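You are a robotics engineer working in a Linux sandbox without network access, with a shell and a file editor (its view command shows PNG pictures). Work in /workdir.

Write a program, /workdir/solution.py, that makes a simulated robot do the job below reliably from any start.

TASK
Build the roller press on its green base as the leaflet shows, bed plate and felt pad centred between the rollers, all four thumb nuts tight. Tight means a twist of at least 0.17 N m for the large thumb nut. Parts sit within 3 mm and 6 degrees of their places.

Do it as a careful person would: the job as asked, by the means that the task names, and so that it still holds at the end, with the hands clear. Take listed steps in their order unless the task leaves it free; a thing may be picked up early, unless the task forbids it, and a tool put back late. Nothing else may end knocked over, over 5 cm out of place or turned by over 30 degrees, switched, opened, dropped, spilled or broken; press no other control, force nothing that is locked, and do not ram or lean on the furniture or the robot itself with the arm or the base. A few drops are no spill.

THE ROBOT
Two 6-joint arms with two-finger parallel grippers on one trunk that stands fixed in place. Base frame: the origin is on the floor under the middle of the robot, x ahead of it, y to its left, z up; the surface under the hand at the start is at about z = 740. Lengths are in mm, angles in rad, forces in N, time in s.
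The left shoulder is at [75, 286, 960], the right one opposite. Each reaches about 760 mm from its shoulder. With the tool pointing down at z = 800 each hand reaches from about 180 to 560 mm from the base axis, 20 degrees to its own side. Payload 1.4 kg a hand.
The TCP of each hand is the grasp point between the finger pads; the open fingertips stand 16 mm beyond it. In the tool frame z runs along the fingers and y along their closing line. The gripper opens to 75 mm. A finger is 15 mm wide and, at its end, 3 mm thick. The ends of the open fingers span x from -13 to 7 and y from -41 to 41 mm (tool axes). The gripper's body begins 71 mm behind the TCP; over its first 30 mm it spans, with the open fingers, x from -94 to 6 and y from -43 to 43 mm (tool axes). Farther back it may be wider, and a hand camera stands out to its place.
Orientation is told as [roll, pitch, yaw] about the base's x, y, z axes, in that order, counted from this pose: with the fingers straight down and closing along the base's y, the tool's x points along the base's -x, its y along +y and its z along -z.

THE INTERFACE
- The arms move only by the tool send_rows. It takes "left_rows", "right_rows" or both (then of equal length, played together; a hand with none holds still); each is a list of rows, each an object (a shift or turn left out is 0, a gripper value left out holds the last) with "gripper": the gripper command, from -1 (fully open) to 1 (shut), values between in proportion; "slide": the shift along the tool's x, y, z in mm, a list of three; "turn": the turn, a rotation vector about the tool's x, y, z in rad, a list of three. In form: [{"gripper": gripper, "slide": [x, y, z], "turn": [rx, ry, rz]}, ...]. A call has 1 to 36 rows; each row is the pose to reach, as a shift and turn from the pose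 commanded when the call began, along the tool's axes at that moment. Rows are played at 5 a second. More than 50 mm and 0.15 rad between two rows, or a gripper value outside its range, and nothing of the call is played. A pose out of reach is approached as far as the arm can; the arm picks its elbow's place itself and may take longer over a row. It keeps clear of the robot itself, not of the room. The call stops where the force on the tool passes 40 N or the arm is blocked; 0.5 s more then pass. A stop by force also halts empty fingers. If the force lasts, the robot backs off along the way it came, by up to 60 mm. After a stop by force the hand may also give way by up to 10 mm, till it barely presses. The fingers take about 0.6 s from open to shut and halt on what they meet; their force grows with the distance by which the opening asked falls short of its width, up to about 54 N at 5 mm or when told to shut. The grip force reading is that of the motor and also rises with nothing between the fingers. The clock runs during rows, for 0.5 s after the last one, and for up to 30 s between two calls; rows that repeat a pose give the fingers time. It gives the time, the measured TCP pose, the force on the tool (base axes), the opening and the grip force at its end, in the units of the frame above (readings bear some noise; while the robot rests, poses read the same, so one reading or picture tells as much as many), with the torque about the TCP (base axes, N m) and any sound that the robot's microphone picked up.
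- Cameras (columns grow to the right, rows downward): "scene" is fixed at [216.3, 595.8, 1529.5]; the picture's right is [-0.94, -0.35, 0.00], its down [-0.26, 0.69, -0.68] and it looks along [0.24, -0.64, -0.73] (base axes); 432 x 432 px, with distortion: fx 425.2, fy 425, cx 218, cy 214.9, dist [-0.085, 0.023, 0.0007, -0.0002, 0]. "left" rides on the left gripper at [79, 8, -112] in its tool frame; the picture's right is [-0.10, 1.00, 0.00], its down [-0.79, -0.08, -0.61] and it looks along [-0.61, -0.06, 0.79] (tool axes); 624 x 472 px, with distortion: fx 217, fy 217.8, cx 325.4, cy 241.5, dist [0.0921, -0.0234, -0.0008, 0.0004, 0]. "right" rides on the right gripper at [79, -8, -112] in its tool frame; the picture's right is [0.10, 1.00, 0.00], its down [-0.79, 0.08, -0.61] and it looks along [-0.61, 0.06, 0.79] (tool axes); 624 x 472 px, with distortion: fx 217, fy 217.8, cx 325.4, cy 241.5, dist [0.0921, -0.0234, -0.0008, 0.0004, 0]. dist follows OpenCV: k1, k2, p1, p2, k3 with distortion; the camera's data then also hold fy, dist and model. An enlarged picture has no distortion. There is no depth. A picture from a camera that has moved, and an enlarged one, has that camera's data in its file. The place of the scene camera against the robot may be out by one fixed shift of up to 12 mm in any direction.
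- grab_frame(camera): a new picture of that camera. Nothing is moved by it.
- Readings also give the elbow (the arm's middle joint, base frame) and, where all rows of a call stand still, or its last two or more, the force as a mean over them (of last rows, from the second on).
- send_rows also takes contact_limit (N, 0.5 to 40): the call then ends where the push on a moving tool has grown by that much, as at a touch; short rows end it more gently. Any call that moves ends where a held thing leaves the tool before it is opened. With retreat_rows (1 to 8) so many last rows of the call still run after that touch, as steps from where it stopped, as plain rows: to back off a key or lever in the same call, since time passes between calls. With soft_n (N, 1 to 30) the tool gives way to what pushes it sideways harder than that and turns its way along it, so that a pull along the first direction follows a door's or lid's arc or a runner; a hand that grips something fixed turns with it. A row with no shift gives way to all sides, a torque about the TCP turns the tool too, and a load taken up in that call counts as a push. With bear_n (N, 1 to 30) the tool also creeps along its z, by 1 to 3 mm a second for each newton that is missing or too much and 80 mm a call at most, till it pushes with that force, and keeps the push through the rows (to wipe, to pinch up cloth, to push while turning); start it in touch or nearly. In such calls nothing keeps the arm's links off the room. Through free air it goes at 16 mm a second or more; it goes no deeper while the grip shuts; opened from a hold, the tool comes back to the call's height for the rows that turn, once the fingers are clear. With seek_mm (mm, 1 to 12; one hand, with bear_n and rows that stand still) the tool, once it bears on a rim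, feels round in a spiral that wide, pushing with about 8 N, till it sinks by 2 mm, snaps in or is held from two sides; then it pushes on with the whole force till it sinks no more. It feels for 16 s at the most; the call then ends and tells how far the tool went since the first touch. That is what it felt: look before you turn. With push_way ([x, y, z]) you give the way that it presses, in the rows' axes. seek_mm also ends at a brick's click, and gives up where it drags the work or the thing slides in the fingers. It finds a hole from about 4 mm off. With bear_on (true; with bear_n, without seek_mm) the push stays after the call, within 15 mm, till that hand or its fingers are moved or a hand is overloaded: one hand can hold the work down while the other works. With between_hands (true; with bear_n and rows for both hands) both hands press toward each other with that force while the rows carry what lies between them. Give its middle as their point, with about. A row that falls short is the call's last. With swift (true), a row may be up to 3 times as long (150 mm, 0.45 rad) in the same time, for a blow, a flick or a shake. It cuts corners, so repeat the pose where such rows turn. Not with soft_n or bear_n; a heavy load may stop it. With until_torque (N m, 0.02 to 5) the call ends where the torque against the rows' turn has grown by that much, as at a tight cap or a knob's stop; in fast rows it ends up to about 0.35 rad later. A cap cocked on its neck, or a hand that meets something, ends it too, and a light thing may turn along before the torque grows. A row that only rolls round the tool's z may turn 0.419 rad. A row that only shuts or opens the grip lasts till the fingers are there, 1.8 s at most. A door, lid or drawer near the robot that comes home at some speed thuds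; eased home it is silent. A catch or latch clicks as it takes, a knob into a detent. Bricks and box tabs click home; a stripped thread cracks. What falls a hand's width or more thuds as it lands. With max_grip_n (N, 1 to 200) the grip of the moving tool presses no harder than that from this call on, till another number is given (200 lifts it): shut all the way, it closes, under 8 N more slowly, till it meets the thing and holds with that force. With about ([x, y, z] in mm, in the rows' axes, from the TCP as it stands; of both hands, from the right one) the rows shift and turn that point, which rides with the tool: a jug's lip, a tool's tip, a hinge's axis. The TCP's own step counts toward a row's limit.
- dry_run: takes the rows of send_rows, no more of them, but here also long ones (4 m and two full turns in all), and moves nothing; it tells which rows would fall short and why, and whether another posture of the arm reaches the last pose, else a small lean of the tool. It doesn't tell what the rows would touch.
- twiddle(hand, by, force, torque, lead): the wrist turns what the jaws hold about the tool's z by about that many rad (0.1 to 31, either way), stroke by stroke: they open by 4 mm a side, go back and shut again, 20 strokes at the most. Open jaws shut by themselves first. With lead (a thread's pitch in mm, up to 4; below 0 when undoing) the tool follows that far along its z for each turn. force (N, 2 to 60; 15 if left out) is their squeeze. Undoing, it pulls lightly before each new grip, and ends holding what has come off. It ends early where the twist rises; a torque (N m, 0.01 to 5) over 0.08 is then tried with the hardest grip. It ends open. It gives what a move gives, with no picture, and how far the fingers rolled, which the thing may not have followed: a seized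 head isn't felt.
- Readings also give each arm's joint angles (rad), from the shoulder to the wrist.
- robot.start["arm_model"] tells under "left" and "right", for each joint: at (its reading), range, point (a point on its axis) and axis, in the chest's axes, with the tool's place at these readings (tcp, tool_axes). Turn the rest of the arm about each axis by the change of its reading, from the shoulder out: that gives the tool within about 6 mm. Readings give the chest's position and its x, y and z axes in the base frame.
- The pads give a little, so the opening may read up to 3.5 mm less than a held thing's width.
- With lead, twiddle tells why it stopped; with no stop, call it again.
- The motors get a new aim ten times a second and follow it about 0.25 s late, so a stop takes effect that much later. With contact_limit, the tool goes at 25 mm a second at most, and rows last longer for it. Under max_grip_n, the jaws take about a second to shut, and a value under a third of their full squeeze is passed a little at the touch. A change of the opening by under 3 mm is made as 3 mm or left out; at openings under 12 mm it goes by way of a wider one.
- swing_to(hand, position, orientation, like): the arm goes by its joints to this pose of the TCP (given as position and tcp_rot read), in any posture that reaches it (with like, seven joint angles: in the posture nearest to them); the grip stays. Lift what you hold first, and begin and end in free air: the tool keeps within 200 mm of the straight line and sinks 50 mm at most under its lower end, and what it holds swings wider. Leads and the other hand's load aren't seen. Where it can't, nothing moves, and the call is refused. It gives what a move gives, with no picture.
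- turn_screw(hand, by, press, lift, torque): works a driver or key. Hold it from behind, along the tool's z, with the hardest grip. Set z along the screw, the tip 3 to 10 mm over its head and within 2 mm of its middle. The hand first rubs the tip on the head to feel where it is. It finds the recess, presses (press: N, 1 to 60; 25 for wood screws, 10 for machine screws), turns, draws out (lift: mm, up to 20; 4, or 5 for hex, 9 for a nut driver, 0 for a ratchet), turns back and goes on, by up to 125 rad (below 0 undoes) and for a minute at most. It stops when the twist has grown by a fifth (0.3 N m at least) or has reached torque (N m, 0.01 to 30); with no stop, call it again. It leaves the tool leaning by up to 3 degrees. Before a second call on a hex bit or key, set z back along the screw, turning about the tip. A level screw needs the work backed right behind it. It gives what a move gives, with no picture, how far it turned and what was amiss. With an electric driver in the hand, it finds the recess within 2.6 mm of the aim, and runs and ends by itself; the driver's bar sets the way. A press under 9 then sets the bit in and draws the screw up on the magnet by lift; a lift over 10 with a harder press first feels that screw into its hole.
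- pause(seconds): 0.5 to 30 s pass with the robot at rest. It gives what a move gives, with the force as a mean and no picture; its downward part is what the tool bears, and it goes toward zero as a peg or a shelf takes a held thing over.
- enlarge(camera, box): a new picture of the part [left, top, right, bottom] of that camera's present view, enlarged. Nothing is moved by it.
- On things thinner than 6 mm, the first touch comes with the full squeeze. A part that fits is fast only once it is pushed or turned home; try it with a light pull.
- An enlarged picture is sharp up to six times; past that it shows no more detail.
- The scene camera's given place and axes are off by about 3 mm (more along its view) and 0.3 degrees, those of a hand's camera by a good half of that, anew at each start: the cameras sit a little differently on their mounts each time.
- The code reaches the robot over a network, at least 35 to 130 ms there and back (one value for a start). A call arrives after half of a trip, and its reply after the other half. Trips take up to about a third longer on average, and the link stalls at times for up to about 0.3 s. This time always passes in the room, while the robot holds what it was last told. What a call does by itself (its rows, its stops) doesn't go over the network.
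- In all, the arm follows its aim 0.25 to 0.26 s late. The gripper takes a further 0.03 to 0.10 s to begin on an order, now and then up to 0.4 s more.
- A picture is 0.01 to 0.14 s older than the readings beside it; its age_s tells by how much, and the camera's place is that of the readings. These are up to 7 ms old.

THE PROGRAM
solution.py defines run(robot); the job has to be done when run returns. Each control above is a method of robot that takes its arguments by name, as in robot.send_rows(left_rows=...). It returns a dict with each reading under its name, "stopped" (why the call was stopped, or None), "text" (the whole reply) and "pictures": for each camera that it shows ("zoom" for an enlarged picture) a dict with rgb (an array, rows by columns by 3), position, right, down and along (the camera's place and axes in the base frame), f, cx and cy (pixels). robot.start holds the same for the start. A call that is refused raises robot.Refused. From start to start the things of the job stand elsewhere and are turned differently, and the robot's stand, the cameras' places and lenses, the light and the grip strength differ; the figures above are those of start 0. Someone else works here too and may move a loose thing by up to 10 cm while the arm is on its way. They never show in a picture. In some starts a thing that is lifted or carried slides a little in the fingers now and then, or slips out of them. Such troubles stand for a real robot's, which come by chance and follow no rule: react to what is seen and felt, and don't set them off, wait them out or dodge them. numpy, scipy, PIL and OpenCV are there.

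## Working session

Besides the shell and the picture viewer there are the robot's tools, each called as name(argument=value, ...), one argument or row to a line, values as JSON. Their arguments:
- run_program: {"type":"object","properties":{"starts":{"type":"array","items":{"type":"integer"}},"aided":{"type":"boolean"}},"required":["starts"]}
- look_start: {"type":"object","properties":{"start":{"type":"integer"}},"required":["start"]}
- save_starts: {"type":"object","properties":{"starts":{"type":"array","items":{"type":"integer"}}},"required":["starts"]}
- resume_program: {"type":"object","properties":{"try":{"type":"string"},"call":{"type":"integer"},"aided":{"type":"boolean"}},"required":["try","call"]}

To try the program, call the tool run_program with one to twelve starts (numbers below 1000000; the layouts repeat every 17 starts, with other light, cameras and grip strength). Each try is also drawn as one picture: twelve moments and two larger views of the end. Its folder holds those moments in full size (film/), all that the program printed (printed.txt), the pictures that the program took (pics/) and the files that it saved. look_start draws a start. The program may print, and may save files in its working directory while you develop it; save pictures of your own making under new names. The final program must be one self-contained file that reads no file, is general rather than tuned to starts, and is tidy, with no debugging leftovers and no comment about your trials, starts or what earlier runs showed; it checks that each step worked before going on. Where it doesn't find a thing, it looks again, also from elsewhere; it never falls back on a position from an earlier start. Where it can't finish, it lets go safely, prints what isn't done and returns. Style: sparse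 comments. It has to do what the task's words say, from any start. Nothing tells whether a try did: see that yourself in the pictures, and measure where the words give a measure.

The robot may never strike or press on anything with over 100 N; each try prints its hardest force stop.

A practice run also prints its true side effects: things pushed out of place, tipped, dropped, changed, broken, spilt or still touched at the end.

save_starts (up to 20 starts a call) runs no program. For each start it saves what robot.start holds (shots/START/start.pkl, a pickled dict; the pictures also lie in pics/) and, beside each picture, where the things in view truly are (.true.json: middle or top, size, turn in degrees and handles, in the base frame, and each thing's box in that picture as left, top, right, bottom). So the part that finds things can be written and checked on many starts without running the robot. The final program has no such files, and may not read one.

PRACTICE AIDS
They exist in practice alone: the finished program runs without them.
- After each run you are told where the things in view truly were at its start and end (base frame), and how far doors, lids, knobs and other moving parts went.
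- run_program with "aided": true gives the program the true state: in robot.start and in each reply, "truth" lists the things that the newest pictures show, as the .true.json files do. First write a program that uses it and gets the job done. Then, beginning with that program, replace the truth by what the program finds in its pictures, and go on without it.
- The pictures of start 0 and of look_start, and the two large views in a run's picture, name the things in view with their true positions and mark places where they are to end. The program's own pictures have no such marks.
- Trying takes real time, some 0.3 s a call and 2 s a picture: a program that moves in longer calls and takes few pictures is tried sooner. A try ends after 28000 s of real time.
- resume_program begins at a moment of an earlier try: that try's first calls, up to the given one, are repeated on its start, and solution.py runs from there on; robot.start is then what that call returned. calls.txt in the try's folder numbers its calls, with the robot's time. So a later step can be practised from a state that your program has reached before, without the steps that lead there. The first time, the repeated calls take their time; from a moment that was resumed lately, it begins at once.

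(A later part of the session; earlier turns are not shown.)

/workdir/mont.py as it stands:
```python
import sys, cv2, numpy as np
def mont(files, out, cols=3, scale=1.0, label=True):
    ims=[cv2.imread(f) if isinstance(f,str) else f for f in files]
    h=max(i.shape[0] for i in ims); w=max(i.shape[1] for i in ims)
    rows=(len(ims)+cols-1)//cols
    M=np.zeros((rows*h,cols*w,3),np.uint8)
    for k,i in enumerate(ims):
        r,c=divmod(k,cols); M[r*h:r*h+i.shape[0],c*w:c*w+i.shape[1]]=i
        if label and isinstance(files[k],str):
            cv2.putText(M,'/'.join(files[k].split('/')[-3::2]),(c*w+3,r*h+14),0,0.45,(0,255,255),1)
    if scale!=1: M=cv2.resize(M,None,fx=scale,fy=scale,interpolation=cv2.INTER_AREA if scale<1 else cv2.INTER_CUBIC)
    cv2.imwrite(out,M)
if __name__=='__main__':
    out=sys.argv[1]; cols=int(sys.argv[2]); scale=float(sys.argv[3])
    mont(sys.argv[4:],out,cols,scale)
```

```bash
cd /workdir && cat src/e_arm.py
```

```text
# ---------------------------------------------------------------- the arms

# Faults of an arm: joint offsets, sag, play, the camera's seat and the foot's seat.
FAULTS = np.array([[0] * 6, [0, .6e-3, .8e-3, 5e-3, 11e-3, 0], [-3e-3, -1.2e-3, -.5e-3, -.5e-3, -1.5e-3, -1.1e-3],
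                   [0] * 6, [0, 0, 0, 0, -.0148, 0]])
FAULT_DOUBT = np.array([[.015, .015, .015, .06, .045, .06], [1e-5, 1e-3, 1e-3, 3e-3, 5e-3, 1e-5], [1e-3] * 6,
                        [2, 2, 2, .005, .005, .005], [2.5, 2.5, 4, .005, .007, .002]])
HOME, TURN_ONLY = joints(shift(250, 0, 50) @ DOWN), np.arange(6) > 2
LAG, BIAS = np.array([5, 20, 15, 12, 13.5, 10]) / 1000, np.array([0, 0, -2, -2, 0, 0]) / 1000
STICKING, RUN_UP = np.array([[2.2, 3.5, 4.5, 2.5, 2.2, 2], [6, 0, 0, 8, 9, 9]]) / 1000
STIFFNESS = np.array([80, 80, 80, 11, 11, 10.])
SHELF = Shape().box([-200, -435, 765], [168, 435, 868])
CAMERA_POINTS = np.vstack([np.linspace((20, 0, -124), (98, y, z), 4) for y in (-12, 12) for z in (-108, -134)])


def picture_pose(picture):
    u, _, v = np.linalg.svd(np.array([picture[k] for k in ('right', 'down', 'along')]).T)
    return frame(u @ v, picture['position'])


def enlarged(robot, camera, pose, points=None, margin=8, most=6):
    """A picture that holds these points."""
    lens = robot.start['pictures'][camera]
    size = np.array(lens['rgb'].shape[1::-1])
    middle, half = size / 2, size / 2
    if points is not None:
        C = carry(inv(pose), points)
        xy = C[:, :2] / np.maximum(C[:, 2:], 10)
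        r2 = np.minimum((xy * xy).sum(1, keepdims=True), 3)
        bent = xy * (1 + lens['dist'][0] * r2 + lens['dist'][1] * r2 * r2)
        uv = np.clip(bent * lens['f'] + [lens['cx'], lens['cy']], 0, size)
        half = size / 2 * np.clip(((np.ptp(uv, axis=0) + 2 * margin) / size).max(), 1 / most, 1)
        middle = np.clip((uv.min(0) + uv.max(0)) / 2, half, size - half)
    box = np.r_[middle - half, middle + half].round().astype(int).tolist()
    return robot.enlarge(camera=camera, box=box)['pictures']['zoom']


def scene_view(robot, points=None):
    picture = enlarged(robot, 'scene', picture_pose(robot.start['pictures']['scene']), points)
    return View(picture, picture_pose(picture))


def drift(q, faults):
    """The shift that makes up for the joint offsets in the home posture; a stretched arm has only a part of it."""
    whole = faults[..., 4, :3] + (chain(HOME)[6] - chain(HOME + faults[..., 0, :])[6])[..., :3, 3]
    bend = np.maximum(q[..., 2] - 0.24, 0)
    azimuth, pitch = q[..., 0], q[..., 1] + bend / 2
    out = ((whole[..., X] * np.cos(azimuth) + whole[..., Y] * np.sin(azimuth)) * np.sin(pitch)
           + whole[..., Z] * np.cos(pitch))
    room = 516 * np.abs(np.cos(np.maximum(bend - np.where(out > 0, 0.172, -0.15), 0) / 2) - np.cos(bend / 2))
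    return shift(*np.moveaxis(whole * np.minimum(1, room / (np.abs(out) + 1e-9))[..., None], -1, 0))


class Arm:
    def __init__(self, robot, name):
        self.robot, self.name, self.side = robot, name, 1 if name == 'left' else -1
        points = np.array(robot.start['arm_model'][name]['point']) + robot.start['chest position']
        self.foot = shift(points[0, X], points[0, Y], points[1, Z])
        self.faults, self.way, self.aim = FAULTS.copy(), np.zeros(6), None
        self.load, self.unsure, self.held, self.pinch, self.wood = 0., True, None, 0., None
        self.other = None
        self.lag, self.bias, self.q = LAG, BIAS, np.zeros(6)
        self.note(robot.start)
        self.mount = inv(self.read_pose()) @ picture_pose(robot.start['pictures'][name])
        self.aim = self.q

    def get(self, key):
        return self.reply[f'{self.name}_{key}']

    def read_pose(self):
        return frame(Rotation.from_euler('xyz', self.get('tcp_rot')).as_matrix(), self.get('position')) @ DOWN

    def note(self, reply):
        self.reply, self.before = reply, self.q
        self.q, self.width = joints(inv(self.foot) @ self.read_pose()), self.get('gripper_width')
        if self.aim is not None:
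            self.way = np.tanh((self.aim - self.q) / 0.003)

    def tool(self, q=None, way=None, faults=None):
        """Where the tool truly is at these readings."""
        q, way = (self.q, self.way) if q is None else (q, 0 if way is None else way)
        f = self.faults if faults is None else faults
        true = q + f[..., 0, :] + f[..., 1, :] * own_weight(q) + f[..., 2, :] * way
        return self.foot @ to_pose(f[..., 4, :] * TURN_ONLY) @ drift(true, f) @ chain(true)[6]

    def camera(self, q=None, way=None, faults=None):
        f = self.faults if faults is None else faults
        return self.tool(q, way, f) @ to_pose(f[..., 3, :]) @ self.mount

    def solve(self, T, exact=True):
        """The readings at which the tool truly has this pose."""
        T = inv(self.foot @ to_pose(self.faults[4] * TURN_ONLY)) @ T
        true = q = joints(T)
        for _ in range(4 if exact else 1):
            q = joints(inv(drift(q, self.faults)) @ T)
        stretched = np.minimum(q, true)[..., 2] < 0.26
        q = q - self.faults[0] - (self.faults[1] * own_weight(q) if exact else 0)
        q[..., 2] = np.where(stretched, 0, q[..., 2])
        return q

    def parked(self):
        return self.solve(shift(270, 440 * self.side, 1010) @ turn(Z, 0.5 * self.side) @ turn(Y, -0.3) @ DOWN)

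    def room(self, q, width):
        """How far these postures stay from the robot's own shelf and upper arm."""
        F = chain(q)
        P = carry(F[6], np.vstack([hand_points(width)[32:], CAMERA_POINTS]))
        upper = carry(inv(F[1]), P)
        upper[..., Z] -= np.clip(upper[..., Z], -70, 264)
        return np.minimum(SHELF.distance(P + self.foot[:3, 3]), norm(upper, axis=-1) - 45).min(-1)

    def allows(self, q, margin=0.05, width=75):
        ok = slack(q) > margin
        ok[ok] = self.room(q[ok], width) > 100 * margin
        return ok

    def play(self, aims, grip=None, **options):
        return perform({self: aims}, grip, **options)

    def swing(self, q):
        """Goes to a posture by an absolute command, which makes the commanded pose known again."""
        T = self.foot @ chain(q)[6]
        with suppress(self.robot.Refused):
            reply = self.robot.swing_to(hand=self.name, position=T[:3, 3].tolist(), like=list(self.get('joint angles')),
                                        orientation=Rotation.from_matrix((T @ DOWN)[:3, :3]).as_euler('xyz').tolist())
            self.aim, self.unsure = q, bool(reply['stopped'])
            self.note(reply)
        note('  swing', self.name, self.unsure, (self.q - q) * 1000)

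    def droop(self, q):
        """What the aims must have beyond the readings to carry the load."""
        F, at = chain(q), self.held.pose[:3, 3] if self.held else np.zeros(3)
        return self.bias + 9.81e-3 * self.load * jacobian(F, carry(F[6], at))[..., Z, :] / STIFFNESS

    def glide(self, path, step=38, hold=2, **options):
        """Follows a path of readings, starting and ending gently; the aims lead by the joints' friction."""
        path = np.vstack([self.q, path])
        path = path[:1 + max(1, np.argmin(np.r_[slack(path[1:]) > 0, False]))].clip(LOW, HIGH)
        fine = np.vstack([np.linspace(a, b, 9)[:-1] for a, b in zip(path, path[1:])] + [path[-1]])
        T = chain(fine)[6]
        d = to_vector(inv(T[:-1]) @ T[1:])
        run = np.r_[0, np.cumsum(np.maximum(norm(d[:, :3], axis=1), norm(d[:, 3:], axis=1) * 290) / step + 1e-9)]
        n = int(np.ceil(run[-1] + 1.2))
        pace = np.minimum(1, np.minimum(0.5 + 0.5 * np.arange(n), 0.3 + 0.4 * np.arange(n)[::-1]))
        while pace.sum() < run[-1]:
            pace = np.insert(pace, n // 2, 1)
        at = np.cumsum(pace) / pace.sum() * run[-1]
        aims, last, way = [], self.q, np.zeros(6)
        for q in np.array([np.interp(at, run, c) for c in fine.T]).T:
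            moves = np.abs(q - last) > 0.0015
            way, last = np.where(moves, np.sign(q - last), way), np.where(moves, q, last)
            aims.append(q + self.lag * way + self.droop(q))
        return self.play(aims + [aims[-1]] * hold, **options)

    def line(self, T, start=None, **options):
        start = self.tool() if start is None else start
        return self.glide(self.solve(between(start, T, np.linspace(0, 1, 5)[1:])), **options)

    def ease(self):
        """Aims at which no joint is about to move."""
        return self.q + self.droop(self.q)

    def grip(self, opening, **options):
        """Eases the arm, then moves the fingers."""
        self.play([self.ease()] * 3, opening, grip_row=1, **options)

    def nudge(self, change):
        """Moves some joints by small angles and leaves the others at ease."""
        way = np.sign(change)
        back = way * (self.lag + RUN_UP) * (np.abs(change) < 0.7 * RUN_UP)
        stuck = (np.abs(self.q - self.before) < 0.003) * (back == 0)
        lag = np.clip(stuck * way * (self.aim - self.ease()) - 0.5 * np.abs(change), self.lag, 2 * LAG)
        return self.play([self.ease() - back] * 2 * bool(back.any()) + [self.ease() + change + way * lag] * 2)

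    def learn(self):
        """Learns the friction and the load of the joints that have just moved freely, from where they came to rest."""
        strain, moved = self.aim - self.ease(), self.q - self.before
        way = np.sign(moved) * (np.abs(moved) > 0.004) * (moved * strain > -0.4 * np.abs(moved) * LAG)
        excess = np.clip(way * strain - np.abs(way) * self.lag, -0.012, 0.012)
        self.bias, self.lag = self.bias + 0.45 * way * excess, np.clip(self.lag + 0.15 * excess, 0.6 * LAG, 1.6 * LAG)

    def align(self, goal, point, slop, yaw=0., tries=9):
        """Brings the tool to a pose in small steps.
        slop: what may remain at a point of the tool, in axes turned by yaw."""
        subsets = np.array(list(itertools.product((0, 1), repeat=6)))
        weights = np.kron(np.eye(2), turn(Z, -yaw)[:3, :3]) / np.array(slop)[:, None]
        for k in range(tries + 1):
            self.learn()
            T = self.tool()
            miss = weights @ np.r_[carry(goal, point) - carry(T, point), to_vector(goal @ inv(T))[3:]]
            note('      align', (miss * slop * [1, 1, 1, 1000, 1000, 1000]).round(1), '%.1f' % norm(miss), ((self.aim - self.ease()) * 1000).round(), (self.bias * 1000).round())
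            if norm(miss) < 1.4 + 0.12 * k or k == tries:
                return norm(miss)
            J = weights @ jacobian(chain(self.q + self.faults[0]), carry(inv(self.foot) @ T, point))
            A = J * subsets[:, None]
            steps = (np.linalg.pinv(A, 1e-6) @ miss) * subsets
            steps = np.where(np.abs(steps) < 0.0015, 0, steps)
            left = ((miss - steps @ J.T) ** 2).sum(1) + (steps != 0) @ ((J * STICKING) ** 2).sum(0)
            left[~steps.any(1)] = NEVER
            note('         step', (steps[left.argmin()] * 1000).round(1))
            self.nudge(steps[left.argmin()])

    def route(self, goal, bench, width=None):
        """A path of readings to the goal that keeps the hand and what it holds well clear."""
        ends, width = np.array([self.q, goal]), max(self.width, width or 0)

        def gaps(T):
            gap = bench.clearance(T, width)
            if self.held:
                P = carry(T @ self.held.pose, self.held.kind.cloud[::4, :3])
                reach = 2 * self.held.kind.radius + 30
                gap = np.min([gap, (P[..., Z] - bench.ground(P)).min(1)]
                             + [t.kind.shape.distance(carry(inv(t.pose), P)).min(1) for t in bench.things
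                                if norm(P[:, 0] - t.pose[:3, 3], axis=1).min() < t.kind.radius + reach], 0)
            return gap

        least = gaps(self.tool(ends)) - 2
        for k in range(120):
            lift = RNG.uniform(0, min(0.7, 0.06 * k), (2, 1))
            vias = ends + lift * ([0, -0.8, -0.2, 0.5, 0, 0] + RNG.normal(0, 0.35, (2, 6)))
            vias = np.clip(vias + RNG.uniform(0, 0.4, (2, 1)) * (ends[::-1] - ends), LOW + 0.06, HIGH - 0.06)
            path = np.vstack([ends[0], vias, ends[1]])
            q = np.vstack([np.linspace(a, b, int(np.abs(b - a).max() / 0.05) + 2) for a, b in zip(path, path[1:])])
            T = self.tool(q)
            away = norm(T[:, None, :3, 3] - T[[0, -1], :3, 3], axis=2)
            if (self.allows(q[1:], 0.01, width).all()
                    and (gaps(T) >= np.minimum(26, (least + 0.25 * away).min(1))).all()):
                return path[1:]
        raise Trouble(f'no free way for the {self.name} arm')

    def look(self, points=None, margin=8, detail=9.):
        """A view that holds these points, with no more than so many pixels to the millimetre."""
        lens, pose = self.robot.start['pictures'][self.name], self.camera()
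        most = 1 if points is None else np.clip(detail * norm(points.mean(0) - pose[:3, 3]) / lens['f'], 1, 6)
        picture = enlarged(self.robot, self.name, pose, points, margin, most)
        self.q = joints(inv(self.foot) @ picture_pose(picture) @ inv(self.mount))
        return View(picture, self.camera(), [(hand_shape(self.width), self.tool(), 1.5)], self.wood)

    def vantages(self, points, bench, distance):
        """Postures in which the camera has a free sight of some points, the nearest and steepest first."""
        n, middle = 6000, points.mean(0)
        spot = turn(Y, RNG.uniform(-.35, .35, n)) @ turn(X, RNG.uniform(.4, .6, n))
        lean = RNG.uniform(0, 0.7, n)
        eye = (shift(*middle) @ turn(Z, RNG.uniform(-PI, PI, n)) @ turn(Y, lean)
               @ shift(0, 0, distance * RNG.uniform(.9, 1.1, n)) @ turn(X, PI) @ turn(Z, RNG.uniform(-PI, PI, n)))
        T = eye @ inv(spot) @ inv(self.mount)
        q = self.solve(T)
        good = np.flatnonzero(self.allows(q, 0.15) & (T[:, Z, Z] < -0.4) & (q[:, 2] > 0.9))
        good = good[np.argsort(2 * lean[good] + np.abs(q[good] - self.q).max(1))][:150]
        good = good[bench.clearance(T[good], 75) > 28]
        hidden = hand_shape(75).hides(self.mount[:3, 3], carry(inv(T[good]), points).reshape(-1, 3), 4)
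        C = carry(inv(T[good] @ self.mount), points)
        hidden = hidden.reshape(-1, len(points)) | (np.abs(C[..., :2]) > [1.15, 0.95] * C[..., 2:]).any(-1)
        for thing in bench.things:
            if 0 < thing.kind.shape.distance(carry(inv(thing.pose), middle)) < 90:
                own = carry(inv(thing.pose), points)
                for row, place in zip(hidden, carry(inv(thing.pose), eye[good, :3, 3])):
                    row |= thing.kind.shape.hides(place, own)
        return q[good[np.argsort(hidden.sum(1), kind='stable')]]


def perform(aims, grip=None, grip_row=0, **options):
    """Sends the arms' joint aims as rows. Gives the reason if they were not all played."""
    path = np.array([np.vstack([arm.aim, q]) for arm, q in aims.items()])
    T = chain(path)[6]
    d = to_vector(inv(T[:, :-1]) @ T[:, 1:])
    size = np.maximum(norm(d[..., :3], axis=2) / 47, norm(d[..., 3:], axis=2) / 0.142).max(0)
    parts = (size / (3 if options.get('swift') else 1) + 1).astype(int)
    aims = {arm: np.vstack([np.linspace(a, b, n + 1)[1:] for a, b, n in zip(q, q[1:], parts)])
            for arm, q in zip(aims, path)}
    for i in range(0, parts.sum(), 36):
        for arm, q in aims.items():
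            rows = [{'slide': v[:3].tolist(), 'turn': v[3:].tolist()}
                    for v in to_vector(inv(chain(arm.aim)[6]) @ chain(q[i:i + 36])[6])]
            if grip is not None and i == 0:
                rows[parts[:grip_row].sum()]['gripper'] = float(np.clip(1 - grip / 37.5, -1, 1))
            options[arm.name + '_rows'] = rows
        reply = arm.robot.send_rows(**options)
        short = any('out of reach' in key for key in reply)
        if 'sound' in reply['text'] or 'hear' in reply['text']: note('  SOUND', [l for l in reply['text'].splitlines() if 'sound' in l or 'hear' in l])
        reason = reply['stopped'] or short and 'a pose was out of reach'
        for arm, q in aims.items():
            arm.aim = q[i + len(rows) - 1]
            arm.note(reply)
            if reason:
                note('  STOPPED', reason[:70], arm.q, [l[-150:] for l in reply['text'].splitlines() if 'reach' in l])
                arm.other.note(reply)
                for one in (arm, arm.other):
                    one.aim, one.unsure = one.q, True
            if arm.held and (arm.width < arm.pinch - 4 or 'left the tool' in str(reason)):
                arm.pinch = 0.
                raise Trouble(f'the {arm.held.kind.name} slipped out of the fingers')
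        if reason:
            return reason


def calibrate(arms, base, sights):
    """Fits the arms' faults and the base's place to the sights of the base. Gives the base's pose."""
    def misses(z):
        place = base @ shift(10 * z[:, 0], 10 * z[:, 1], 0) @ turn(Z, 0.05 * z[:, 2])
        out = [z]
        for k, arm in enumerate(arms):
            mine = [s[1:] for s in sights if s[0] is arm]
            if mine:
                q, way, seen, weight = (np.array(c) for c in zip(*mine))
                faults = FAULTS + FAULT_DOUBT * z[:, None, 3 + 30 * k:33 + 30 * k].reshape(-1, 1, 5, 6)
                e = to_vector(inv(arm.camera(q, way, faults) @ seen) @ place[:, None])
                out.append((weight @ e[..., None]).reshape(len(z), -1))
        return np.hstack(out), place[0]

    z = np.concatenate([np.zeros(3)] + [((arm.faults - FAULTS) / FAULT_DOUBT).ravel() for arm in arms])
    for k in range(7):
        r, place = misses(np.vstack([z, z + 1e-4 * np.eye(len(z))]))
        J, trust = (r[1:] - r[0]).T / 1e-4, np.ones(r.shape[1])
        if k > 2:
            trust[len(z):] = np.repeat(1 / (1 + (r[0, len(z):].reshape(-1, 6) ** 2).sum(1) / 40), 6)
        z = z - np.linalg.solve(J.T @ (J * trust[:, None]), J.T @ (trust * r[0]))
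    for k, arm in enumerate(arms):
        arm.faults = FAULTS + FAULT_DOUBT * z[3 + 30 * k:33 + 30 * k].reshape(5, 6)
    return place, norm(r[0, len(z):].reshape(-1, 6), axis=1)


def sight(arm, view, fit):
    spread = inv(fit.info + 1e-4 * np.eye(6)) + np.diag(np.square([.25, .25, .25, .0012, .0012, .0012]))
    return arm, arm.q, arm.way, inv(view.pose) @ fit.pose, np.linalg.cholesky(inv(spread)).T


def calibration_poses(arm, base, count):
    """Postures that show the base and tell most about the arm's faults, in the order of a short tour."""
    rng, n = np.random.default_rng(0), 12000
    spot = turn(Y, rng.uniform(-.35, .35, n)) @ turn(X, rng.uniform(.5, .62, n))
    eye = (turn(Z, rng.uniform(-PI, PI, n)) @ turn(Y, rng.uniform(.15, .95, n)) @ shift(0, 0, rng.uniform(230, 340, n))
           @ turn(X, PI) @ turn(Z, rng.uniform(-PI, PI, n)))
    T = shift(*carry(base, [0, 0, 50])) @ eye @ inv(spot) @ inv(arm.mount)
    q, corners = arm.solve(T), carry(T, HAND_CORNERS)
    q = q[arm.allows(q, 0.15) & (corners[..., Z].min(1) > BOARD + 170) & (corners[..., X].min(1) > 170)
          & (arm.side * corners[..., Y].min(1) > -130) & (T[:, 2, 2] < -0.5) & (q[:, 2] > 1.15)][:300]
    nudged = FAULTS + FAULT_DOUBT * np.vstack([np.zeros(30), 1e-3 * np.eye(30)]).reshape(-1, 1, 5, 6)
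    C = arm.camera(q, 0, nudged)
    J = np.moveaxis(to_vector(inv(base) @ C[1:] @ inv(C[0]) @ base) / 1e-3 / [.4, .4, .4, .002, .002, .002], 0, -1)
    info, tour = np.eye(30), [arm.q]
    for _ in range(count):
        gain = np.linalg.slogdet(np.eye(6) + J @ inv(info) @ np.swapaxes(J, 1, 2))[1]
        best = (gain - 0.6 * np.abs(q - tour[-1]).max(1)).argmax()
        info = info + J[best].T @ J[best]
        tour.append(q[best])
        q, J = np.delete(q, best, 0), np.delete(J, best, 0)
    return tour[1:]


BASE_CORNERS = np.array([(x, y, 0) for x in (-105, 105) for y in (-58, 58)] + [(x, y, STUD_TOP) for x, y in STUDS])
```

```bash
cd /workdir && grep -n -i -E "stop|left the|leaves|slip|thud" runs/053_start1022/calls.txt | cut -c1-260 | head -30; sed -n 1,5p runs/053_start1022/calls.txt | cut -c1-250
```

```text
1 1.0 s swing_to
2 2.4 s swing_to
3 2.5 s enlarge
4 2.6 s enlarge
5 7.7 s send_rows
```

```bash
cd /workdir && awk '$2>440 && $2<960' runs/053_start1022/calls.txt | awk '{printf "%s:%s:%s  ", $1,$2,substr($4,1,4)}' | fold -w 220; echo; ls runs/053_start1022/pics | head -8; grep -v "^[0-9]* [0-9.]* s [a-z_]*$" runs/053_start1022/calls.txt | head
```

```text
220:440.4:send  221:444.3:send  222:449.3:send  223:449.4:enla  224:451.5:send  225:452.9:send  226:454.7:send  227:456.1:send  228:457.5:send  229:459.3:send  230:459.4:enla  231:463.6:send  232:463.7:enla  233:466.3:se
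nd  234:467.7:send  235:469.7:send  236:472.5:send  237:476.5:send  238:476.6:enla  239:478.7:send  240:480.3:send  241:481.7:send  242:486.1:send  243:486.2:enla  244:488.4:send  245:490.2:send  246:491.6:send  247:493.
6:send  248:499.0:send  249:500.6:send  250:502.2:send  251:504.4:send  252:506.6:send  253:510.8:send  254:512.7:send  255:512.8:enla  256:515.9:send  257:516.0:enla  258:518.4:send  259:520.0:send  260:521.5:send  261:
523.4:send  262:523.4:enla  263:528.0:send  264:529.6:send  265:529.7:enla  266:530.3:enla  267:531.5:send  268:532.8:send  269:534.2:send  270:535.6:send  271:537.0:send  272:538.4:send  273:539.5:send  274:541.3:send  
275:549.1:send  276:556.1:send  277:557.5:send  278:559.3:send  279:560.7:send  280:563.1:send  281:564.5:send  282:565.4:swin  283:567.5:send  284:567.6:enla  285:567.9:enla  286:570.5:enla  287:573.2:enla  288:575.9:en
la  289:581.4:send  290:582.1:swin  291:587.5:send  292:587.6:enla  293:590.4:send  294:590.5:enla  295:593.4:send  296:593.5:enla  297:596.1:send  298:596.2:enla  299:596.6:enla  300:603.9:send  301:608.5:send  302:608.
6:enla  303:608.9:enla  304:611.3:enla  305:613.8:enla  306:618.3:send  307:618.4:enla  308:621.4:send  309:621.5:enla  310:622.0:enla  311:626.6:send  312:626.7:enla  313:627.1:enla  314:632.9:send  315:633.0:enla  316:
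633.3:enla  317:635.7:enla  318:638.5:enla  319:641.5:send  320:641.6:enla  321:641.9:enla  322:644.6:enla  323:647.0:enla  324:650.0:send  325:650.0:enla  326:650.4:enla  327:653.3:send  328:653.4:enla  329:653.8:enla  
330:657.0:enla  331:659.2:enla  332:665.4:send  333:669.5:send  334:669.5:enla  335:669.8:enla  336:674.3:send  337:678.1:send  338:678.2:enla  339:678.5:enla  340:684.0:send  341:688.2:send  342:688.3:enla  343:688.5:en
la  344:693.5:send  345:696.7:send  346:696.8:enla  347:697.1:enla  348:699.4:enla  349:704.6:send  350:704.7:enla  351:704.9:enla  352:707.4:enla  353:709.4:enla  354:711.6:enla  355:717.1:send  356:721.1:send  357:721.
2:enla  358:721.5:enla  359:727.4:send  360:730.4:send  361:730.5:enla  362:730.7:enla  363:734.0:send  364:734.1:enla  365:734.4:enla  366:738.5:send  367:738.5:enla  368:738.8:enla  369:741.2:enla  370:745.1:send  371:
750.2:send  372:750.2:enla  373:750.6:enla  374:754.9:send  375:755.0:enla  376:755.3:enla  377:761.3:send  378:763.9:send  379:764.0:enla  380:764.3:enla  381:767.2:enla  382:769.9:enla  383:775.3:send  384:780.5:send  
385:780.6:enla  386:781.0:enla  387:782.9:enla  388:785.4:enla  389:791.1:send  390:795.5:send  391:795.6:enla  392:795.9:enla  393:798.5:enla  394:800.9:enla  395:806.8:send  396:810.3:send  397:810.3:enla  398:810.6:en
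la  399:816.6:send  400:821.6:send  401:821.7:enla  402:822.0:enla  403:824.9:enla  404:827.2:enla  405:834.1:send  406:839.3:send  407:839.4:enla  408:839.8:enla  409:847.2:send  410:851.8:send  411:851.9:enla  412:852.
1:enla  413:855.0:enla  414:858.0:enla  415:863.7:send  416:863.8:enla  417:864.2:enla  418:867.7:enla  419:871.1:send  420:871.2:enla  421:871.5:enla  422:874.6:enla  423:876.9:enla  424:879.6:enla  425:884.7:send  426:
889.5:send  427:889.6:enla  428:889.9:enla  429:892.2:enla  430:895.0:enla  431:901.7:send  432:904.1:send  433:904.2:enla  434:904.4:enla  435:906.3:enla  436:910.9:send  437:911.0:enla  438:911.3:enla  439:914.5:enla  
440:918.5:send  441:918.6:enla  442:918.9:enla  443:922.3:enla  444:926.8:send  445:930.0:send  446:930.0:enla  447:930.3:enla  448:932.7:enla  449:936.1:send  450:936.1:enla  451:936.4:enla  452:940.5:send  453:944.7:se
nd  454:944.8:enla  455:945.1:enla  456:947.5:enla  457:950.6:enla  458:955.3:send  459:955.4:enla  460:955.7:enla  461:958.6:enla  
000_left.json
000_left.png
000_right.json
000_right.png
000_scene.json
000_scene.png
003_zoom.json
003_zoom.png
```

```bash
cd /workdir && cat src/g_finding.py; cat src/c_vision.py
```

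```text
# ---------------------------------------------------------------- finding things

LIKELY, SURE = 0.4, 0.6


def grid(z, step):
    """Points all over the part of the table that the arms can reach."""
    x, y = np.meshgrid(np.arange(170, 760, step), np.arange(-560, 700, step), indexing='ij')
    return np.stack([x, y, np.full(x.shape, z)], -1).astype(float)


def box_corners(middle, half):
    return np.asarray(middle) + np.array(list(itertools.product((1, -1), repeat=3))) * half


def spot_base(look, shape):
    """Finds the base by its green; look gives a view that holds some points."""
    P = grid(BOARD + 20, 5)
    rgb = look(None).colours(P) + 8
    green = np.log(rgb[..., 1] / rgb[..., 0])
    green = np.nan_to_num(np.clip(green - np.nanpercentile(green, 75) - 0.15, 0, 0.3))
    peak = P.reshape(-1, 3)[cv2.GaussianBlur(green, (0, 0), 9).argmax()]
    near = norm(P - peak, axis=2) < 150
    middle = np.average(P[near], 0, green[near] ** 3 + 1e-9)
    view = look(box_corners(middle + [0, 0, 30], [150, 150, 60]))
    poses = shift(middle[X], middle[Y], BOARD) @ turn(Z, np.arange(30) * PI / 30)
    fits = [Fit([view], shape, T, [30, 30, 15, .05, .05, .2]) for T in search(view, shape, poses, 100, keep=10)]
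    fit = max(fits, key=lambda f: f.score, default=None)
    if fit and fit.score > 0.5:
        show(view, BASE, fit, (), 'spot')
        return shift(*fit.pose[:2, 3], BOARD) @ turn(Z, heading(fit.pose))


def wood_colour(views, base):
    ring = carry(base, [(x, y, 0) for x in range(-130, 131, 6) for y in range(-82, 83, 6)
                        if abs(x) > 115 or abs(y) > 68])
    return np.nanmedian(np.hstack([v.colours(ring[None], [(BASE.shape, base, 2)]) for v in views])[0], 0)


def wood_votes(view, base):
    """For each point of the table: how much this view says that the board is there, and how much it says at all."""
    P = grid(BOARD, 3)
    wooden = likeness(view.tints(view.colours(P, [(BASE.shape, base, 3)])), np.array(WOOD))
    weight = np.isfinite(wooden) * ((view.eye[Z] - BOARD) * 300 / ((P - view.eye) ** 2).sum(-1)) ** 3
    return np.array([np.nan_to_num(wooden) * weight, weight])


def board_outline(votes):
    lead = cv2.resize(votes[0] / (votes[1] + 1e-9), None, fx=3, fy=3)
    mask = cv2.morphologyEx((cv2.GaussianBlur(lead, (0, 0), 3) > 0.45).astype(np.uint8),
                            cv2.MORPH_OPEN, np.ones((25, 25)))
    largest = max(cv2.findContours(mask, cv2.RETR_EXTERNAL, cv2.CHAIN_APPROX_SIMPLE)[0], key=cv2.contourArea)
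    a, b, c, _ = cv2.boxPoints(cv2.minAreaRect(largest))[:, ::-1] + grid(0, 3)[0, 0, :2] - 1
    return shift(*(a + c) / 2, BOARD) @ turn(Z, np.arctan2(*(b - a)[::-1])), np.array([norm(b - a), norm(c - b)]) / 2


def blobs(view, bench):
    """Patches that are neither board nor table nor a known thing, as their points and tints."""
    P = grid(BOARD + 3, 3)
    tints = view.tints(view.colours(P, [(t.kind.shape, t.pose, 5) for t in bench.parts()]))
    inward, seen = bench.inward(P), np.isfinite(tints[..., 2])
    on, off = (norm(tints[..., :2] - back, axis=2) / width for back, width in (((0, 0), 0.12), ((-.19, -.26), 0.075)))
    light = np.clip(np.nan_to_num(tints[..., 2], nan=-0.2) * 50 + 200, 0, 255).astype(np.uint8)
    contrast = np.abs(light - cv2.medianBlur(light, 21).astype(float)) / 14
    odd = np.where(inward > 0, np.maximum(on, contrast * (inward > 8)), np.maximum(off, contrast * (inward < -8))) > 1
    odd &= seen & (inward > -70) & (norm(P[..., :2] - view.eye[:2], axis=2) < 0.8 * (view.eye[Z] - BOARD))
    odd &= bench.inward(P + [36, 0, 0]) > np.where(P[..., X] < bench.board[X, 3] - bench.half.min(), 0, -NEVER)
    odd = cv2.GaussianBlur(odd.astype(np.float32), (0, 0), 1.5) > 0.55
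    count, labels = cv2.connectedComponents(odd.astype(np.uint8))
    found = sorted((labels == k for k in range(1, count)), key=lambda m: -m.sum())
    return [(P[m], tints[m]) for m in found if m.sum() >= 6]


def lying_ways(kind, spot, bench):
    """Poses in which a part may lie at a spot: flat, or leaning on the board's edge."""
    inward, flat, leaning = bench.inward(spot), [], []
    uphill = unit(np.array([bench.inward(spot + e) - bench.inward(spot - e) for e in AXES]))
    for rest in kind.rests:
        alike = np.sum((rest @ kind.twins)[:, Z, :3] @ rest[Z, :3] > 0.999)
        radius = norm(carry(rest, kind.corners)[:, :2], axis=1).max()
        count = int(2 * PI / alike * radius / 5.5) + 1
        turned = turn(Z, np.arange(count) * 2 * PI / alike / count) @ rest
        levels = [BOARD + 6 * (kind in PROPPED)] * int(inward > -25) + [TABLE] * int(inward < 25)
        flat += [shift(*spot[:2], z) @ T for z in levels for T in turned]
        for lean in (0.15, 0.3, 0.45) if abs(inward) < radius + 15 and rest[Z, 3] < 20 else ():
            for T in to_pose(np.r_[0, 0, 0, lean * np.cross(uphill, AXES[Z])]) @ turned:
                P = carry(T, kind.corners)
                if 7 < np.ptp(P @ uphill) * np.sin(lean) < 26:
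                    leaning.append(shift(*spot[:2], TABLE - P[:, Z].min()) @ T)
    return flat, leaning


def support(view, shape, T, others):
    """How well edges on all sides bear out a pose, from 0 to 1, and the edges found less those missed."""
    _, uv, n, w = view.edges(shape, T, others)
    if len(uv) < 12:
        return np.zeros(2)
    offset, clear = view.match(uv, n, 1.2)
    hit = np.minimum(1, 2 * clear) * (np.abs(offset) < 1.2)
    r = np.linalg.svd(uv - uv.mean(0), full_matrices=False)[0] * np.sqrt(len(uv))
    J = np.c_[n, n[:, :1] * r, n[:, 1:] * r]
    found, possible = (J.T @ (J * k[:, None]) / w.sum() + 0.01 * np.eye(6) for k in (w * hit, w))
    weakest = np.linalg.eigvals(np.linalg.solve(possible, found)).real.min()
    return np.array([0.7 * w @ hit / w.sum() + 0.3 * weakest, w @ (hit - 0.4)])


def judge(view, kind, T, others):
    """The support of a pose, lessened where the colour is wrong."""
    tints = view.tints(view.colours(carry(T, kind.core)[None], others)[0])
    seen = np.isfinite(tints[:, 0])
    if seen.mean() < 0.6:
        return np.zeros(2)
    return support(view, kind.shape, T, others) * min(1, likeness(tints[seen], kind.colour).mean() / 0.35)


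def best_fit(view, shape, starts, doubt, others):
    """The best supported of the fits from several poses; the first of these is the one expected."""
    fits = [Fit([view], shape, T, doubt, others, (5, 3, 2, 1.5, 1.2), starts[0]) for T in starts]
    return max(fits, key=lambda f: support(view, shape, f.pose, others)[0]) if len(fits) > 1 else fits[0]


def settle(view, thing, others, reach=0.):
    """Fits a thing that lies flat, or one that leans, from a rough pose."""
    kind, T, up = thing.kind, thing.pose, np.abs(thing.pose[Z, :3])
    height = 8 if kind in PROPPED and T[Z, 3] > BOARD + kind.half[Z] + 1 else 1 if thing.flat else 6
    doubt = np.r_[20 - (20 - height) * up, 0.015 + 0.2 * np.maximum(up, 0.7 * (not thing.flat))]
    starts = [T]
    if reach:
        starts += search(view, kind.shape, spun(T, np.linspace(-6, 6, 9) / max(kind.radius, 30)), reach, others, 2)
        spread = np.r_[np.minimum(doubt[:3] / 2, 1.4 * reach), 5 * doubt[3:] * reach / max(kind.radius, 30)]
        starts += scatter(view, kind.shape, T, spread, others, 4)
    return best_fit(view, kind.shape, starts, doubt, others)


def held_fit(view, held, tool, skew):
    """Fits a part in the fingers; that it has slid or turned there is believed only on good evidence."""
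    kind, T, pivot, across = held.kind, tool @ held.pose, tool @ shift(*PADS), np.abs(held.pose[Y, :3])
    doubt = np.array([0.3 + 5 * abs(skew), 0.5, 0.3, 0.012, 0.02, 0.012 + 0.2 * abs(skew)])
    slid = pivot @ turn(Y, np.linspace(-0.3, 0.3, 13)) @ inv(pivot) @ T
    starts = [T] + search(view, kind.shape, [*slid, *spun(T, np.linspace(0, -skew, 5), pads(tool))], 7, keep=3)
    starts += scatter(view, kind.shape, T, np.r_[(1 - across) * min(kind.radius / 5, 14), 0.08 * across], keep=2)
    fits = [Fit([view], kind.shape, U, doubt * [6, 2, 6, 1, 4, 1], guess=T, about=pivot) for U in starts]
    fit = Fit([view], kind.shape, T, doubt, about=pivot)
    gains = [f.score - fit.score - min(2.5 * norm(to_vector(inv(fit.pose) @ f.pose)[3:] * across), 0.25) for f in fits]
    return fits[np.argmax(gains)] if max(gains) > 0.07 else fit


def grounded(view, bench, thing):
    """The pose of a leaning or sunken thing, slid along the line of sight till it stands on the ground."""
    P = carry(thing.pose, thing.kind.cloud[:, :3]) - thing.kind.cloud[:, 3:] * AXES[Z]
    foot, sight = P[P[:, Z].argmin()], view.eye - thing.pose[:3, 3]
    aloft = foot[Z] - (BOARD if bench.inward(foot) > 8 else TABLE)
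    slide = aloft < 1.5 if thing.kind in PROPPED else not thing.flat and aloft < 5
    return shift(*-aloft * slide * sight / sight[Z]) @ thing.pose


def recognise(view, kind, spot, reach, bench, others):
    """The best fit of a part near a spot: its rating, the weight of its edges and the thing."""
    view = view.coarser(kind.detail * norm(spot - view.eye) / view.f)
    suits, found = likeness(view.tints(cv2.blur(view.rgb.astype(np.float32), (3, 3))), kind.colour), []
    for flat, poses in zip((True, False), lying_ways(kind, spot, bench)):
        fits = [settle(view, Thing(kind, T, flat), others)
                for T in search(view, kind.shape, poses, reach, others, 6, kind.core, suits)]
        for fit in sorted(fits, key=lambda f: -f.score)[:2]:
            T = settle(view, Thing(kind, fit.pose, flat), others, 4).pose
            sides = [(*judge(view, kind, U, others), U) for U in [T, T @ turn(X, PI)][:1 + (kind in (BLACK, BRASS))]]
            rating, weight, T = max(sides, key=lambda s: s[1] + 2 * s[2][Z, Z])
            aloft, ends = -bench.sunk(kind, T), carry(T, 0.9 * kind.corners)
            propped = flat and kind in PROPPED
            unlikely = not flat or abs(T[Z, X]) > 0.9 and kind is not SPACER or abs(T[Z, Z]) < 0.5 and kind is NUT
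            rating -= 0.05 * (unlikely + max(-3 - aloft, aloft - 3 - 10 * propped, 0))
            if not (view.inside(view.project(ends)) & view.free(ends)).all():
                rating = min(rating, LIKELY + 0.01)
            found.append((rating, weight / kind.detail, Thing(kind, grounded(view, bench, Thing(kind, T, flat)), flat)))
    return max(found, key=lambda f: f[0], default=(0., 0., None))


def scan(wide, look, bench, wanted, hints, blind=None):
    """Adds to the bench the wanted parts that a view shows, and to the hints those that are in doubt.
    look gives a close view of some points; blind is a place to try even if nothing stands out there."""
    tried, earlier = [], list(hints)
    while wanted:
        kinds = [k for k in KINDS if k in wanted]
        spots = [(P.mean(0), 2 * norm(P - P.mean(0), axis=1).max() + 8, tints) for P, tints in blobs(wide, bench)]
        spots = [(p, size, [k for k in kinds if k.half.max() < size < 4 * k.half.max() + 100
                            and likeness(tints, k.colour).sum() * 9 > 0.1 * np.sort(2 * k.half)[::2].prod()])
                 for p, size, tints in spots] + [(blind, 300, kinds)] * (blind is not None)
        for spot, size, kinds in spots:
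            if kinds and all(norm(spot - p) > 8 for p in tried):
                tried.append(spot)
                spot = spot + (wide.eye - spot) * 12 / (wide.eye - spot)[Z]
                reaches = [np.clip(size / 2 - k.half.max(), 8, 45) + 14 for k in kinds]
                view = look(box_corners(spot, [max(k.radius + r for k, r in zip(kinds, reaches))] * 2 + [10]))
                found = [recognise(view, k, spot, r, bench, blockers(view, bench.parts()))
                         for k, r in zip(kinds, reaches)]
                rating, _, thing = max(found, key=lambda f: (f[0] > LIKELY) * f[1] + f[0])
                note('    blob', spot[:2].round(), round(size), [k.name[:7] for k in kinds], '%.2f' % rating, thing and thing.kind.name)
                if rating > LIKELY + 0.02:
                    rating += 0.1 * sum(t.kind is thing.kind and norm((t.pose - thing.pose)[:3, 3]) < 5
                                        for _, t in earlier)
                if rating >= SURE:
                    thing.rating = rating
                    bench.add(thing)
                    wanted.remove(thing.kind)
                    break
                if rating > LIKELY:
                    hints.append((rating, thing))
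        else:
            break


def blockers(view, things):
    return [(t.kind.shape, t.pose, 0.5) for t in things
            if view.inside(view.project(t.pose[:3, 3]), -1.5 * t.kind.radius * view.f / norm(t.pose[:3, 3] - view.eye))]


# ---------------------------------------------------------------- pictures

class View:
    """An undistorted picture with the place of its camera and the things that block its sight."""

    def __init__(self, picture, pose, blockers=(), wood=None):
        self.rgb, self.pose, self.blockers, self.wood = picture['rgb'], pose, list(blockers), wood
        self.f, self.centre = picture['f'], np.array([picture['cx'], picture['cy']])
        self.size = np.array(self.rgb.shape[1::-1])
        self.tone = np.sqrt(self.rgb.astype(np.float32) + 4)
        smooth = cv2.GaussianBlur(self.tone, (0, 0), 0.9)
        self.gx, self.gy = cv2.Scharr(smooth, -1, 1, 0) / 32, cv2.Scharr(smooth, -1, 0, 1) / 32
        self.noise = float(np.median(norm(self.gx[::3, ::3], axis=2))) + 0.01
        self.maps = {}

    @property
    def eye(self):
        return self.pose[:3, 3]

    def coarser(self, scale):
        if scale > 0.85:
            return self
        cx, cy = (self.centre + 0.5) * scale - 0.5
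        rgb = cv2.resize(self.rgb, None, fx=scale, fy=scale, interpolation=cv2.INTER_AREA)
        return View(dict(rgb=rgb, f=self.f * scale, cx=cx, cy=cy), self.pose, self.blockers, self.wood)

    def pixels(self, P):
        return self.centre + self.f * P[..., :2] / np.maximum(P[..., 2:], 1)

    def project(self, P):
        return self.pixels(carry(inv(self.pose), P))

    def inside(self, uv, margin=3):
        return ((uv > margin) & (uv < self.size - 1 - margin)).all(-1)

    def tints(self, rgb):
        """Redness, yellowness and brightness as against the board's wood."""
        r, g, b = np.moveaxis(np.log((rgb + 4) / (self.wood + 4)), -1, 0)
        return np.stack([r - g, g - b, g], -1)

    def colours(self, P, others=()):
        """The picture's colours at a grid of points; not a number where these are out of sight."""
        flat = P.reshape(-1, 3)
        uv = self.project(flat).astype(np.float32)
        seen = self.inside(uv, 1) & (self.rgb.max(2) > 0)[self.cells(*uv.T)]
        seen[seen] = self.free(flat[seen], others)
        rgb = cv2.remap(self.rgb.astype(np.float32), uv.reshape(P.shape[:2] + (2,)), None, cv2.INTER_LINEAR)
        return np.where(seen.reshape(P.shape[:2] + (1,)), rgb, np.nan)

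    def free(self, P, others=()):
        seen = np.ones(len(P), bool)
        for shape, T, grow in self.blockers + list(others):
            back = inv(T)
            seen &= ~shape.hides(carry(back, self.eye), carry(back, P), grow)
        return seen

    def edges(self, shape, T, others=(), spacing=5):
        """The visible edge points of a shape: own coordinates, pixels, normals in the picture, weights."""
        eye = carry(inv(T), self.eye)
        P, D = shape.outline(eye, max(1., spacing * norm(eye) / self.f))
        M = inv(self.pose) @ T
        C, D = carry(M, P), D @ M[:3, :3].T
        uv = self.pixels(C)
        t = D[:, :2] - (uv - self.centre) / self.f * D[:, 2:]
        weight = norm(t, axis=1)
        keep = np.flatnonzero((C[:, 2] > 15) & (weight > 0.15) & self.inside(uv))
        keep = keep[~shape.hides(eye, P[keep]) & self.free(carry(T, P[keep]), others)]
        t = unit(t[keep])
        return P[keep], uv[keep], np.c_[-t[:, 1], t[:, 0]], np.minimum(1, weight[keep])

    def match(self, uv, normal, spread):
        """How far along each normal the likeliest edge lies, and how clear it is."""
        reach = int(2 * spread + 1.5)
        steps = np.arange(-reach - 1, reach + 2)
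        along = np.c_[normal[:, 1], -normal[:, 0]]
        gx = gy = 0
        for side in (-1.5, 0, 1.5):
            at = ((uv + side * along)[:, None] + steps[:, None] * normal[:, None]).astype(np.float32)
            gx = gx + cv2.remap(self.gx, at, None, cv2.INTER_LINEAR) / 3
            gy = gy + cv2.remap(self.gy, at, None, cv2.INTER_LINEAR) / 3
        across, askew = (norm(gx * n[:, 0, None, None] + gy * n[:, 1, None, None], axis=2) for n in (normal, along))
        a, b, c = across[:, :-2], across[:, 1:-1], across[:, 2:]
        clear = np.maximum(b - 1.5 * askew[:, 1:-1] - self.noise, 0) * ((b >= a) & (b > c))
        clear /= clear + 4 * self.noise
        offset = steps[1:-1] + np.clip(0.5 * (a - c) / np.minimum(a - 2 * b + c, -1e-9), -1, 1)
        best = np.arange(len(uv)), (clear * np.sqrt(b) * np.exp(-0.5 * (steps[1:-1] / spread) ** 2)).argmax(1)
        return offset[best], clear[best]

    def edge_maps(self, blur):
        """Edge strength for twelve directions."""
        if blur not in self.maps:
            smooth = cv2.GaussianBlur(self.tone, (0, 0), max(0.9, 0.4 * blur))
            gx, gy = cv2.Scharr(smooth, -1, 1, 0) / 32, cv2.Scharr(smooth, -1, 0, 1) / 32
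            xx, yy, xy = (cv2.transform(a * b, np.ones((1, 3))) for a, b in ((gx, gx), (gy, gy), (gx, gy)))
            floor, maps = float(np.median(np.sqrt(xx + yy)[::3, ::3])) + 0.01, []
            for k in range(12):
                c, s = float(np.cos(k * PI / 12)), float(np.sin(k * PI / 12))
                across = np.maximum(xx * (c * c) + yy * (s * s) + xy * (2 * c * s), 0)
                e = np.maximum(np.sqrt(across) - 2 * np.sqrt(np.maximum(xx + yy - across, 0)) - floor, 0)
                maps.append(cv2.GaussianBlur(e / (e + 4 * floor), (0, 0), blur / 2))
            self.maps[blur] = np.array(maps)
        return self.maps[blur]

    def cells(self, u, v):
        return tuple(np.clip(np.round(c).astype(int), 0, size - 1) for c, size in zip((v, u), self.size[::-1]))

    def edginess(self, u, v, normal, blur):
        """Edge strength at some pixels; the first axis counts the edge points, which have these normals."""
        way = np.round(np.arctan2(normal[:, 1], normal[:, 0]) * 12 / PI).astype(int) % 12
        return self.edge_maps(blur)[(way.reshape((-1,) + (1,) * (u.ndim - 1)),) + self.cells(u, v)]

    def slide(self, uv, normal, reach, blur, tinted=None):
        """The shift in the picture that lays these edge points best on edges, and its score.
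        tinted: points within the outline, and a map of where the colour suits them."""
        steps = np.arange(-(reach // blur), reach // blur + 1) * blur

        def shifted(points):
            return points[:, 0, None, None] + steps, points[:, 1, None, None] + steps[:, None]

        score = self.edginess(*shifted(uv), normal, blur).mean(0)
        if tinted:
            score = score * (0.3 + tinted[1][self.cells(*shifted(tinted[0]))].mean(0))
        i, j = np.unravel_index(score.argmax(), score.shape)
        return score[i, j], steps[[j, i]]


class Fit:
    """The pose of a shape, fitted to the edges in some views.
    doubt: how far it may stray, in its own axes or in those of the pose about."""

    def __init__(self, views, shape, T, doubt=None, others=(), spreads=(8, 5, 3, 2, 1.5, 1.2), guess=None, about=None):
        first, self.score, self.count, self.info = T if guess is None else guess, 0., 0, np.eye(6) * 1e-4
        hold = np.diag(np.full(6, 1e-4) if doubt is None else 1 / np.square(doubt))
        if about is not None:
            A = to_vector(inv(about) @ first @ to_pose(1e-4 * np.eye(6)) @ inv(first) @ about) / 1e-4
            hold = A @ hold @ A.T
        for spread in spreads:
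            seen = []
            for view in views:
                P, uv, n, w = view.edges(shape, T, others)
                if len(P) > 3:
                    offset, clear = view.match(uv, n, spread)
                    seen.append((view, P, n, (n * uv).sum(1) + offset, clear, w))
            for k in range(3 if seen else 0):
                self.info, pull, hits, total = np.zeros((6, 6)), np.zeros(6), 0, 0
                for view, P, n, goal, clear, w in seen:
                    M = inv(view.pose) @ T
                    C = carry(M, P)
                    miss = goal - (n * view.pixels(C)).sum(1)
                    a = np.c_[n, -(n * C[:, :2]).sum(1) / C[:, 2]] * view.f / C[:, 2:] @ M[:3, :3]
                    J = np.c_[a, np.cross(P, a)]
                    trust = w * clear / (1 + (miss / (0.6 * spread * 0.8 ** k)) ** 2) ** 2
                    self.info += J.T @ (J * trust[:, None])
                    pull += J.T @ (trust * miss)
                    hits, total = hits + w @ (np.minimum(1, 2 * clear) * (np.abs(miss) < 1.2)), total + w.sum()
                self.score, self.count = hits / total, total
                T = T @ to_pose(np.linalg.solve(self.info + hold, pull + hold @ to_vector(inv(T) @ first)))
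        self.pose = T


def sweep(view, shape, T, reach, roll, others=(), keep=3):
    """Poses that fit best when the camera's aim is off by up to reach (px) and roll."""
    P, uv, n, _ = view.edges(shape, T, others, 9)
    if len(P) < 12:
        return []
    middle, found = carry(T, P.mean(0)), []
    sight, distance = unit(middle - view.eye), norm(middle - view.eye)
    span = norm(uv - uv.mean(0), axis=1).max()
    blur = int(np.clip(reach / 14, 2, 7))
    step = 1.5 * blur / span
    for angle in np.arange(-int(roll / step), int(roll / step) + 1) * step:
        for scale in (1 - step, 1, 1 + step) if roll > 0.05 else (1,):
            about = shift(*(view.eye + sight * distance * scale)) @ to_pose(np.r_[0, 0, 0, angle * sight])
            U = about @ shift(*-middle) @ T
            moved = view.project(carry(U, P))
            score, d = view.slide(moved, n, int(reach), blur)
            a, b = (unit(view.pose[:3, :3] @ np.r_[moved.mean(0) + e - view.centre, view.f]) for e in (0, d))
            found.append((score, shift(*view.eye) @ to_pose(np.r_[0, 0, 0, np.cross(a, b)]) @ shift(*-view.eye) @ U))
    return [U for _, U in sorted(found, key=lambda f: -f[0])[:keep]]


def search(view, shape, poses, reach, others=(), keep=3, core=None, suits=None):
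    """The best of these poses, each shifted level by up to reach (mm) to where it fits the picture."""
    found = []
    for T in poses:
        P, uv, n, _ = view.edges(shape, T, others, 7)
        if len(P) >= 8:
            middle = carry(T, P.mean(0))
            pixels = reach * view.f / norm(middle - view.eye)
            tinted = None if core is None else (view.project(carry(T, core)), suits)
            score, d = view.slide(uv, n, int(pixels), int(np.clip(pixels / 10, 2, 5)), tinted)
            ray = view.pose[:3, :3] @ np.r_[view.project(middle) + d - view.centre, view.f]
            found.append((score, shift(*(view.eye + ray * (middle - view.eye)[Z] / ray[Z] - middle)) @ T))
    return [U for _, U in sorted(found, key=lambda f: -f[0])[:keep]]


def scatter(view, shape, T, spread, others=(), keep=5):
    """Poses near a given one that fit the picture best, all unlike each other.
    spread: how far to look, in its own axes."""
    P, _, n, w = view.edges(shape, T, others, 9)
    if len(P) < 8:
        return []
    U = T @ to_pose(RNG.uniform(-1, 1, (2500, 6)) * spread)
    for blur, count in ((5, 25), (2, keep)):
        uv = view.project(carry(U, P))
        score, best = w @ view.edginess(*uv.T, n, blur), []
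        for _ in range(count):
            best.append(U[score.argmax()])
            score[np.abs(((uv - uv[score.argmax()]) * n).sum(-1)).mean(1) < 0.5 * blur + 0.5] = 0
        U = (np.array(best)[:, None] @ to_pose(RNG.normal(0, 0.1, (count, 100, 6)) * spread)).reshape(-1, 4, 4)
    return best
```

```bash
cd /workdir && P=runs/053_start1022/pics; python mont.py tmp/m1.png 4 0.6 $P/255_zoom.png $P/257_zoom.png $P/262_zoom.png $P/265_zoom.png $P/266_zoom.png $P/284_zoom.png $P/285_zoom.png $P/286_zoom.png $P/287_zoom.png $P/288_zoom.png $P/292_zoom.png $P/294_zoom.png
```

```text
[ WARN:0@0.010] global loadsave.cpp:275 findDecoder imread_('runs/053_start1022/pics/255_zoom.png'): can't open/read file: check file path/integrity
[ WARN:0@0.010] global loadsave.cpp:275 findDecoder imread_('runs/053_start1022/pics/257_zoom.png'): can't open/read file: check file path/integrity
[ WARN:0@0.010] global loadsave.cpp:275 findDecoder imread_('runs/053_start1022/pics/262_zoom.png'): can't open/read file: check file path/integrity
[ WARN:0@0.021] global loadsave.cpp:275 findDecoder imread_('runs/053_start1022/pics/266_zoom.png'): can't open/read file: check file path/integrity
[ WARN:0@0.021] global loadsave.cpp:275 findDecoder imread_('runs/053_start1022/pics/284_zoom.png'): can't open/read file: check file path/integrity
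[ WARN:0@0.021] global loadsave.cpp:275 findDecoder imread_('runs/053_start1022/pics/285_zoom.png'): can't open/read file: check file path/integrity
[ WARN:0@0.021] global loadsave.cpp:275 findDecoder imread_('runs/053_start1022/pics/286_zoom.png'): can't open/read file: check file path/integrity
[ WARN:0@0.021] global loadsave.cpp:275 findDecoder imread_('runs/053_start1022/pics/287_zoom.png'): can't open/read file: check file path/integrity
[ WARN:0@0.021] global loadsave.cpp:275 findDecoder imread_('runs/053_start1022/pics/288_zoom.png'): can't open/read file: check file path/integrity
[ WARN:0@0.029] global loadsave.cpp:275 findDecoder imread_('runs/053_start1022/pics/294_zoom.png'): can't open/read file: check file path/integrity
Traceback (most recent call last):
  File "/workdir/mont.py", line 15, in <module>
    mont(sys.argv[4:],out,cols,scale)
    ~~~~^^^^^^^^^^^^^^^^^^^^^^^^^^^^^
  File "/workdir/mont.py", line 4, in mont
    h=max(i.shape[0] for i in ims); w=max(i.shape[1] for i in ims)
  File "/workdir/mont.py", line 4, in <genexpr>
    h=max(i.shape[0] for i in ims); w=max(i.shape[1] for i in ims)
          ^^^^^^^
AttributeError: 'NoneType' object has no attribute 'shape'
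```

View /workdir/tmp/m1.png

```text
The path /workdir/tmp/m1.png does not exist. Please provide a valid path.
```

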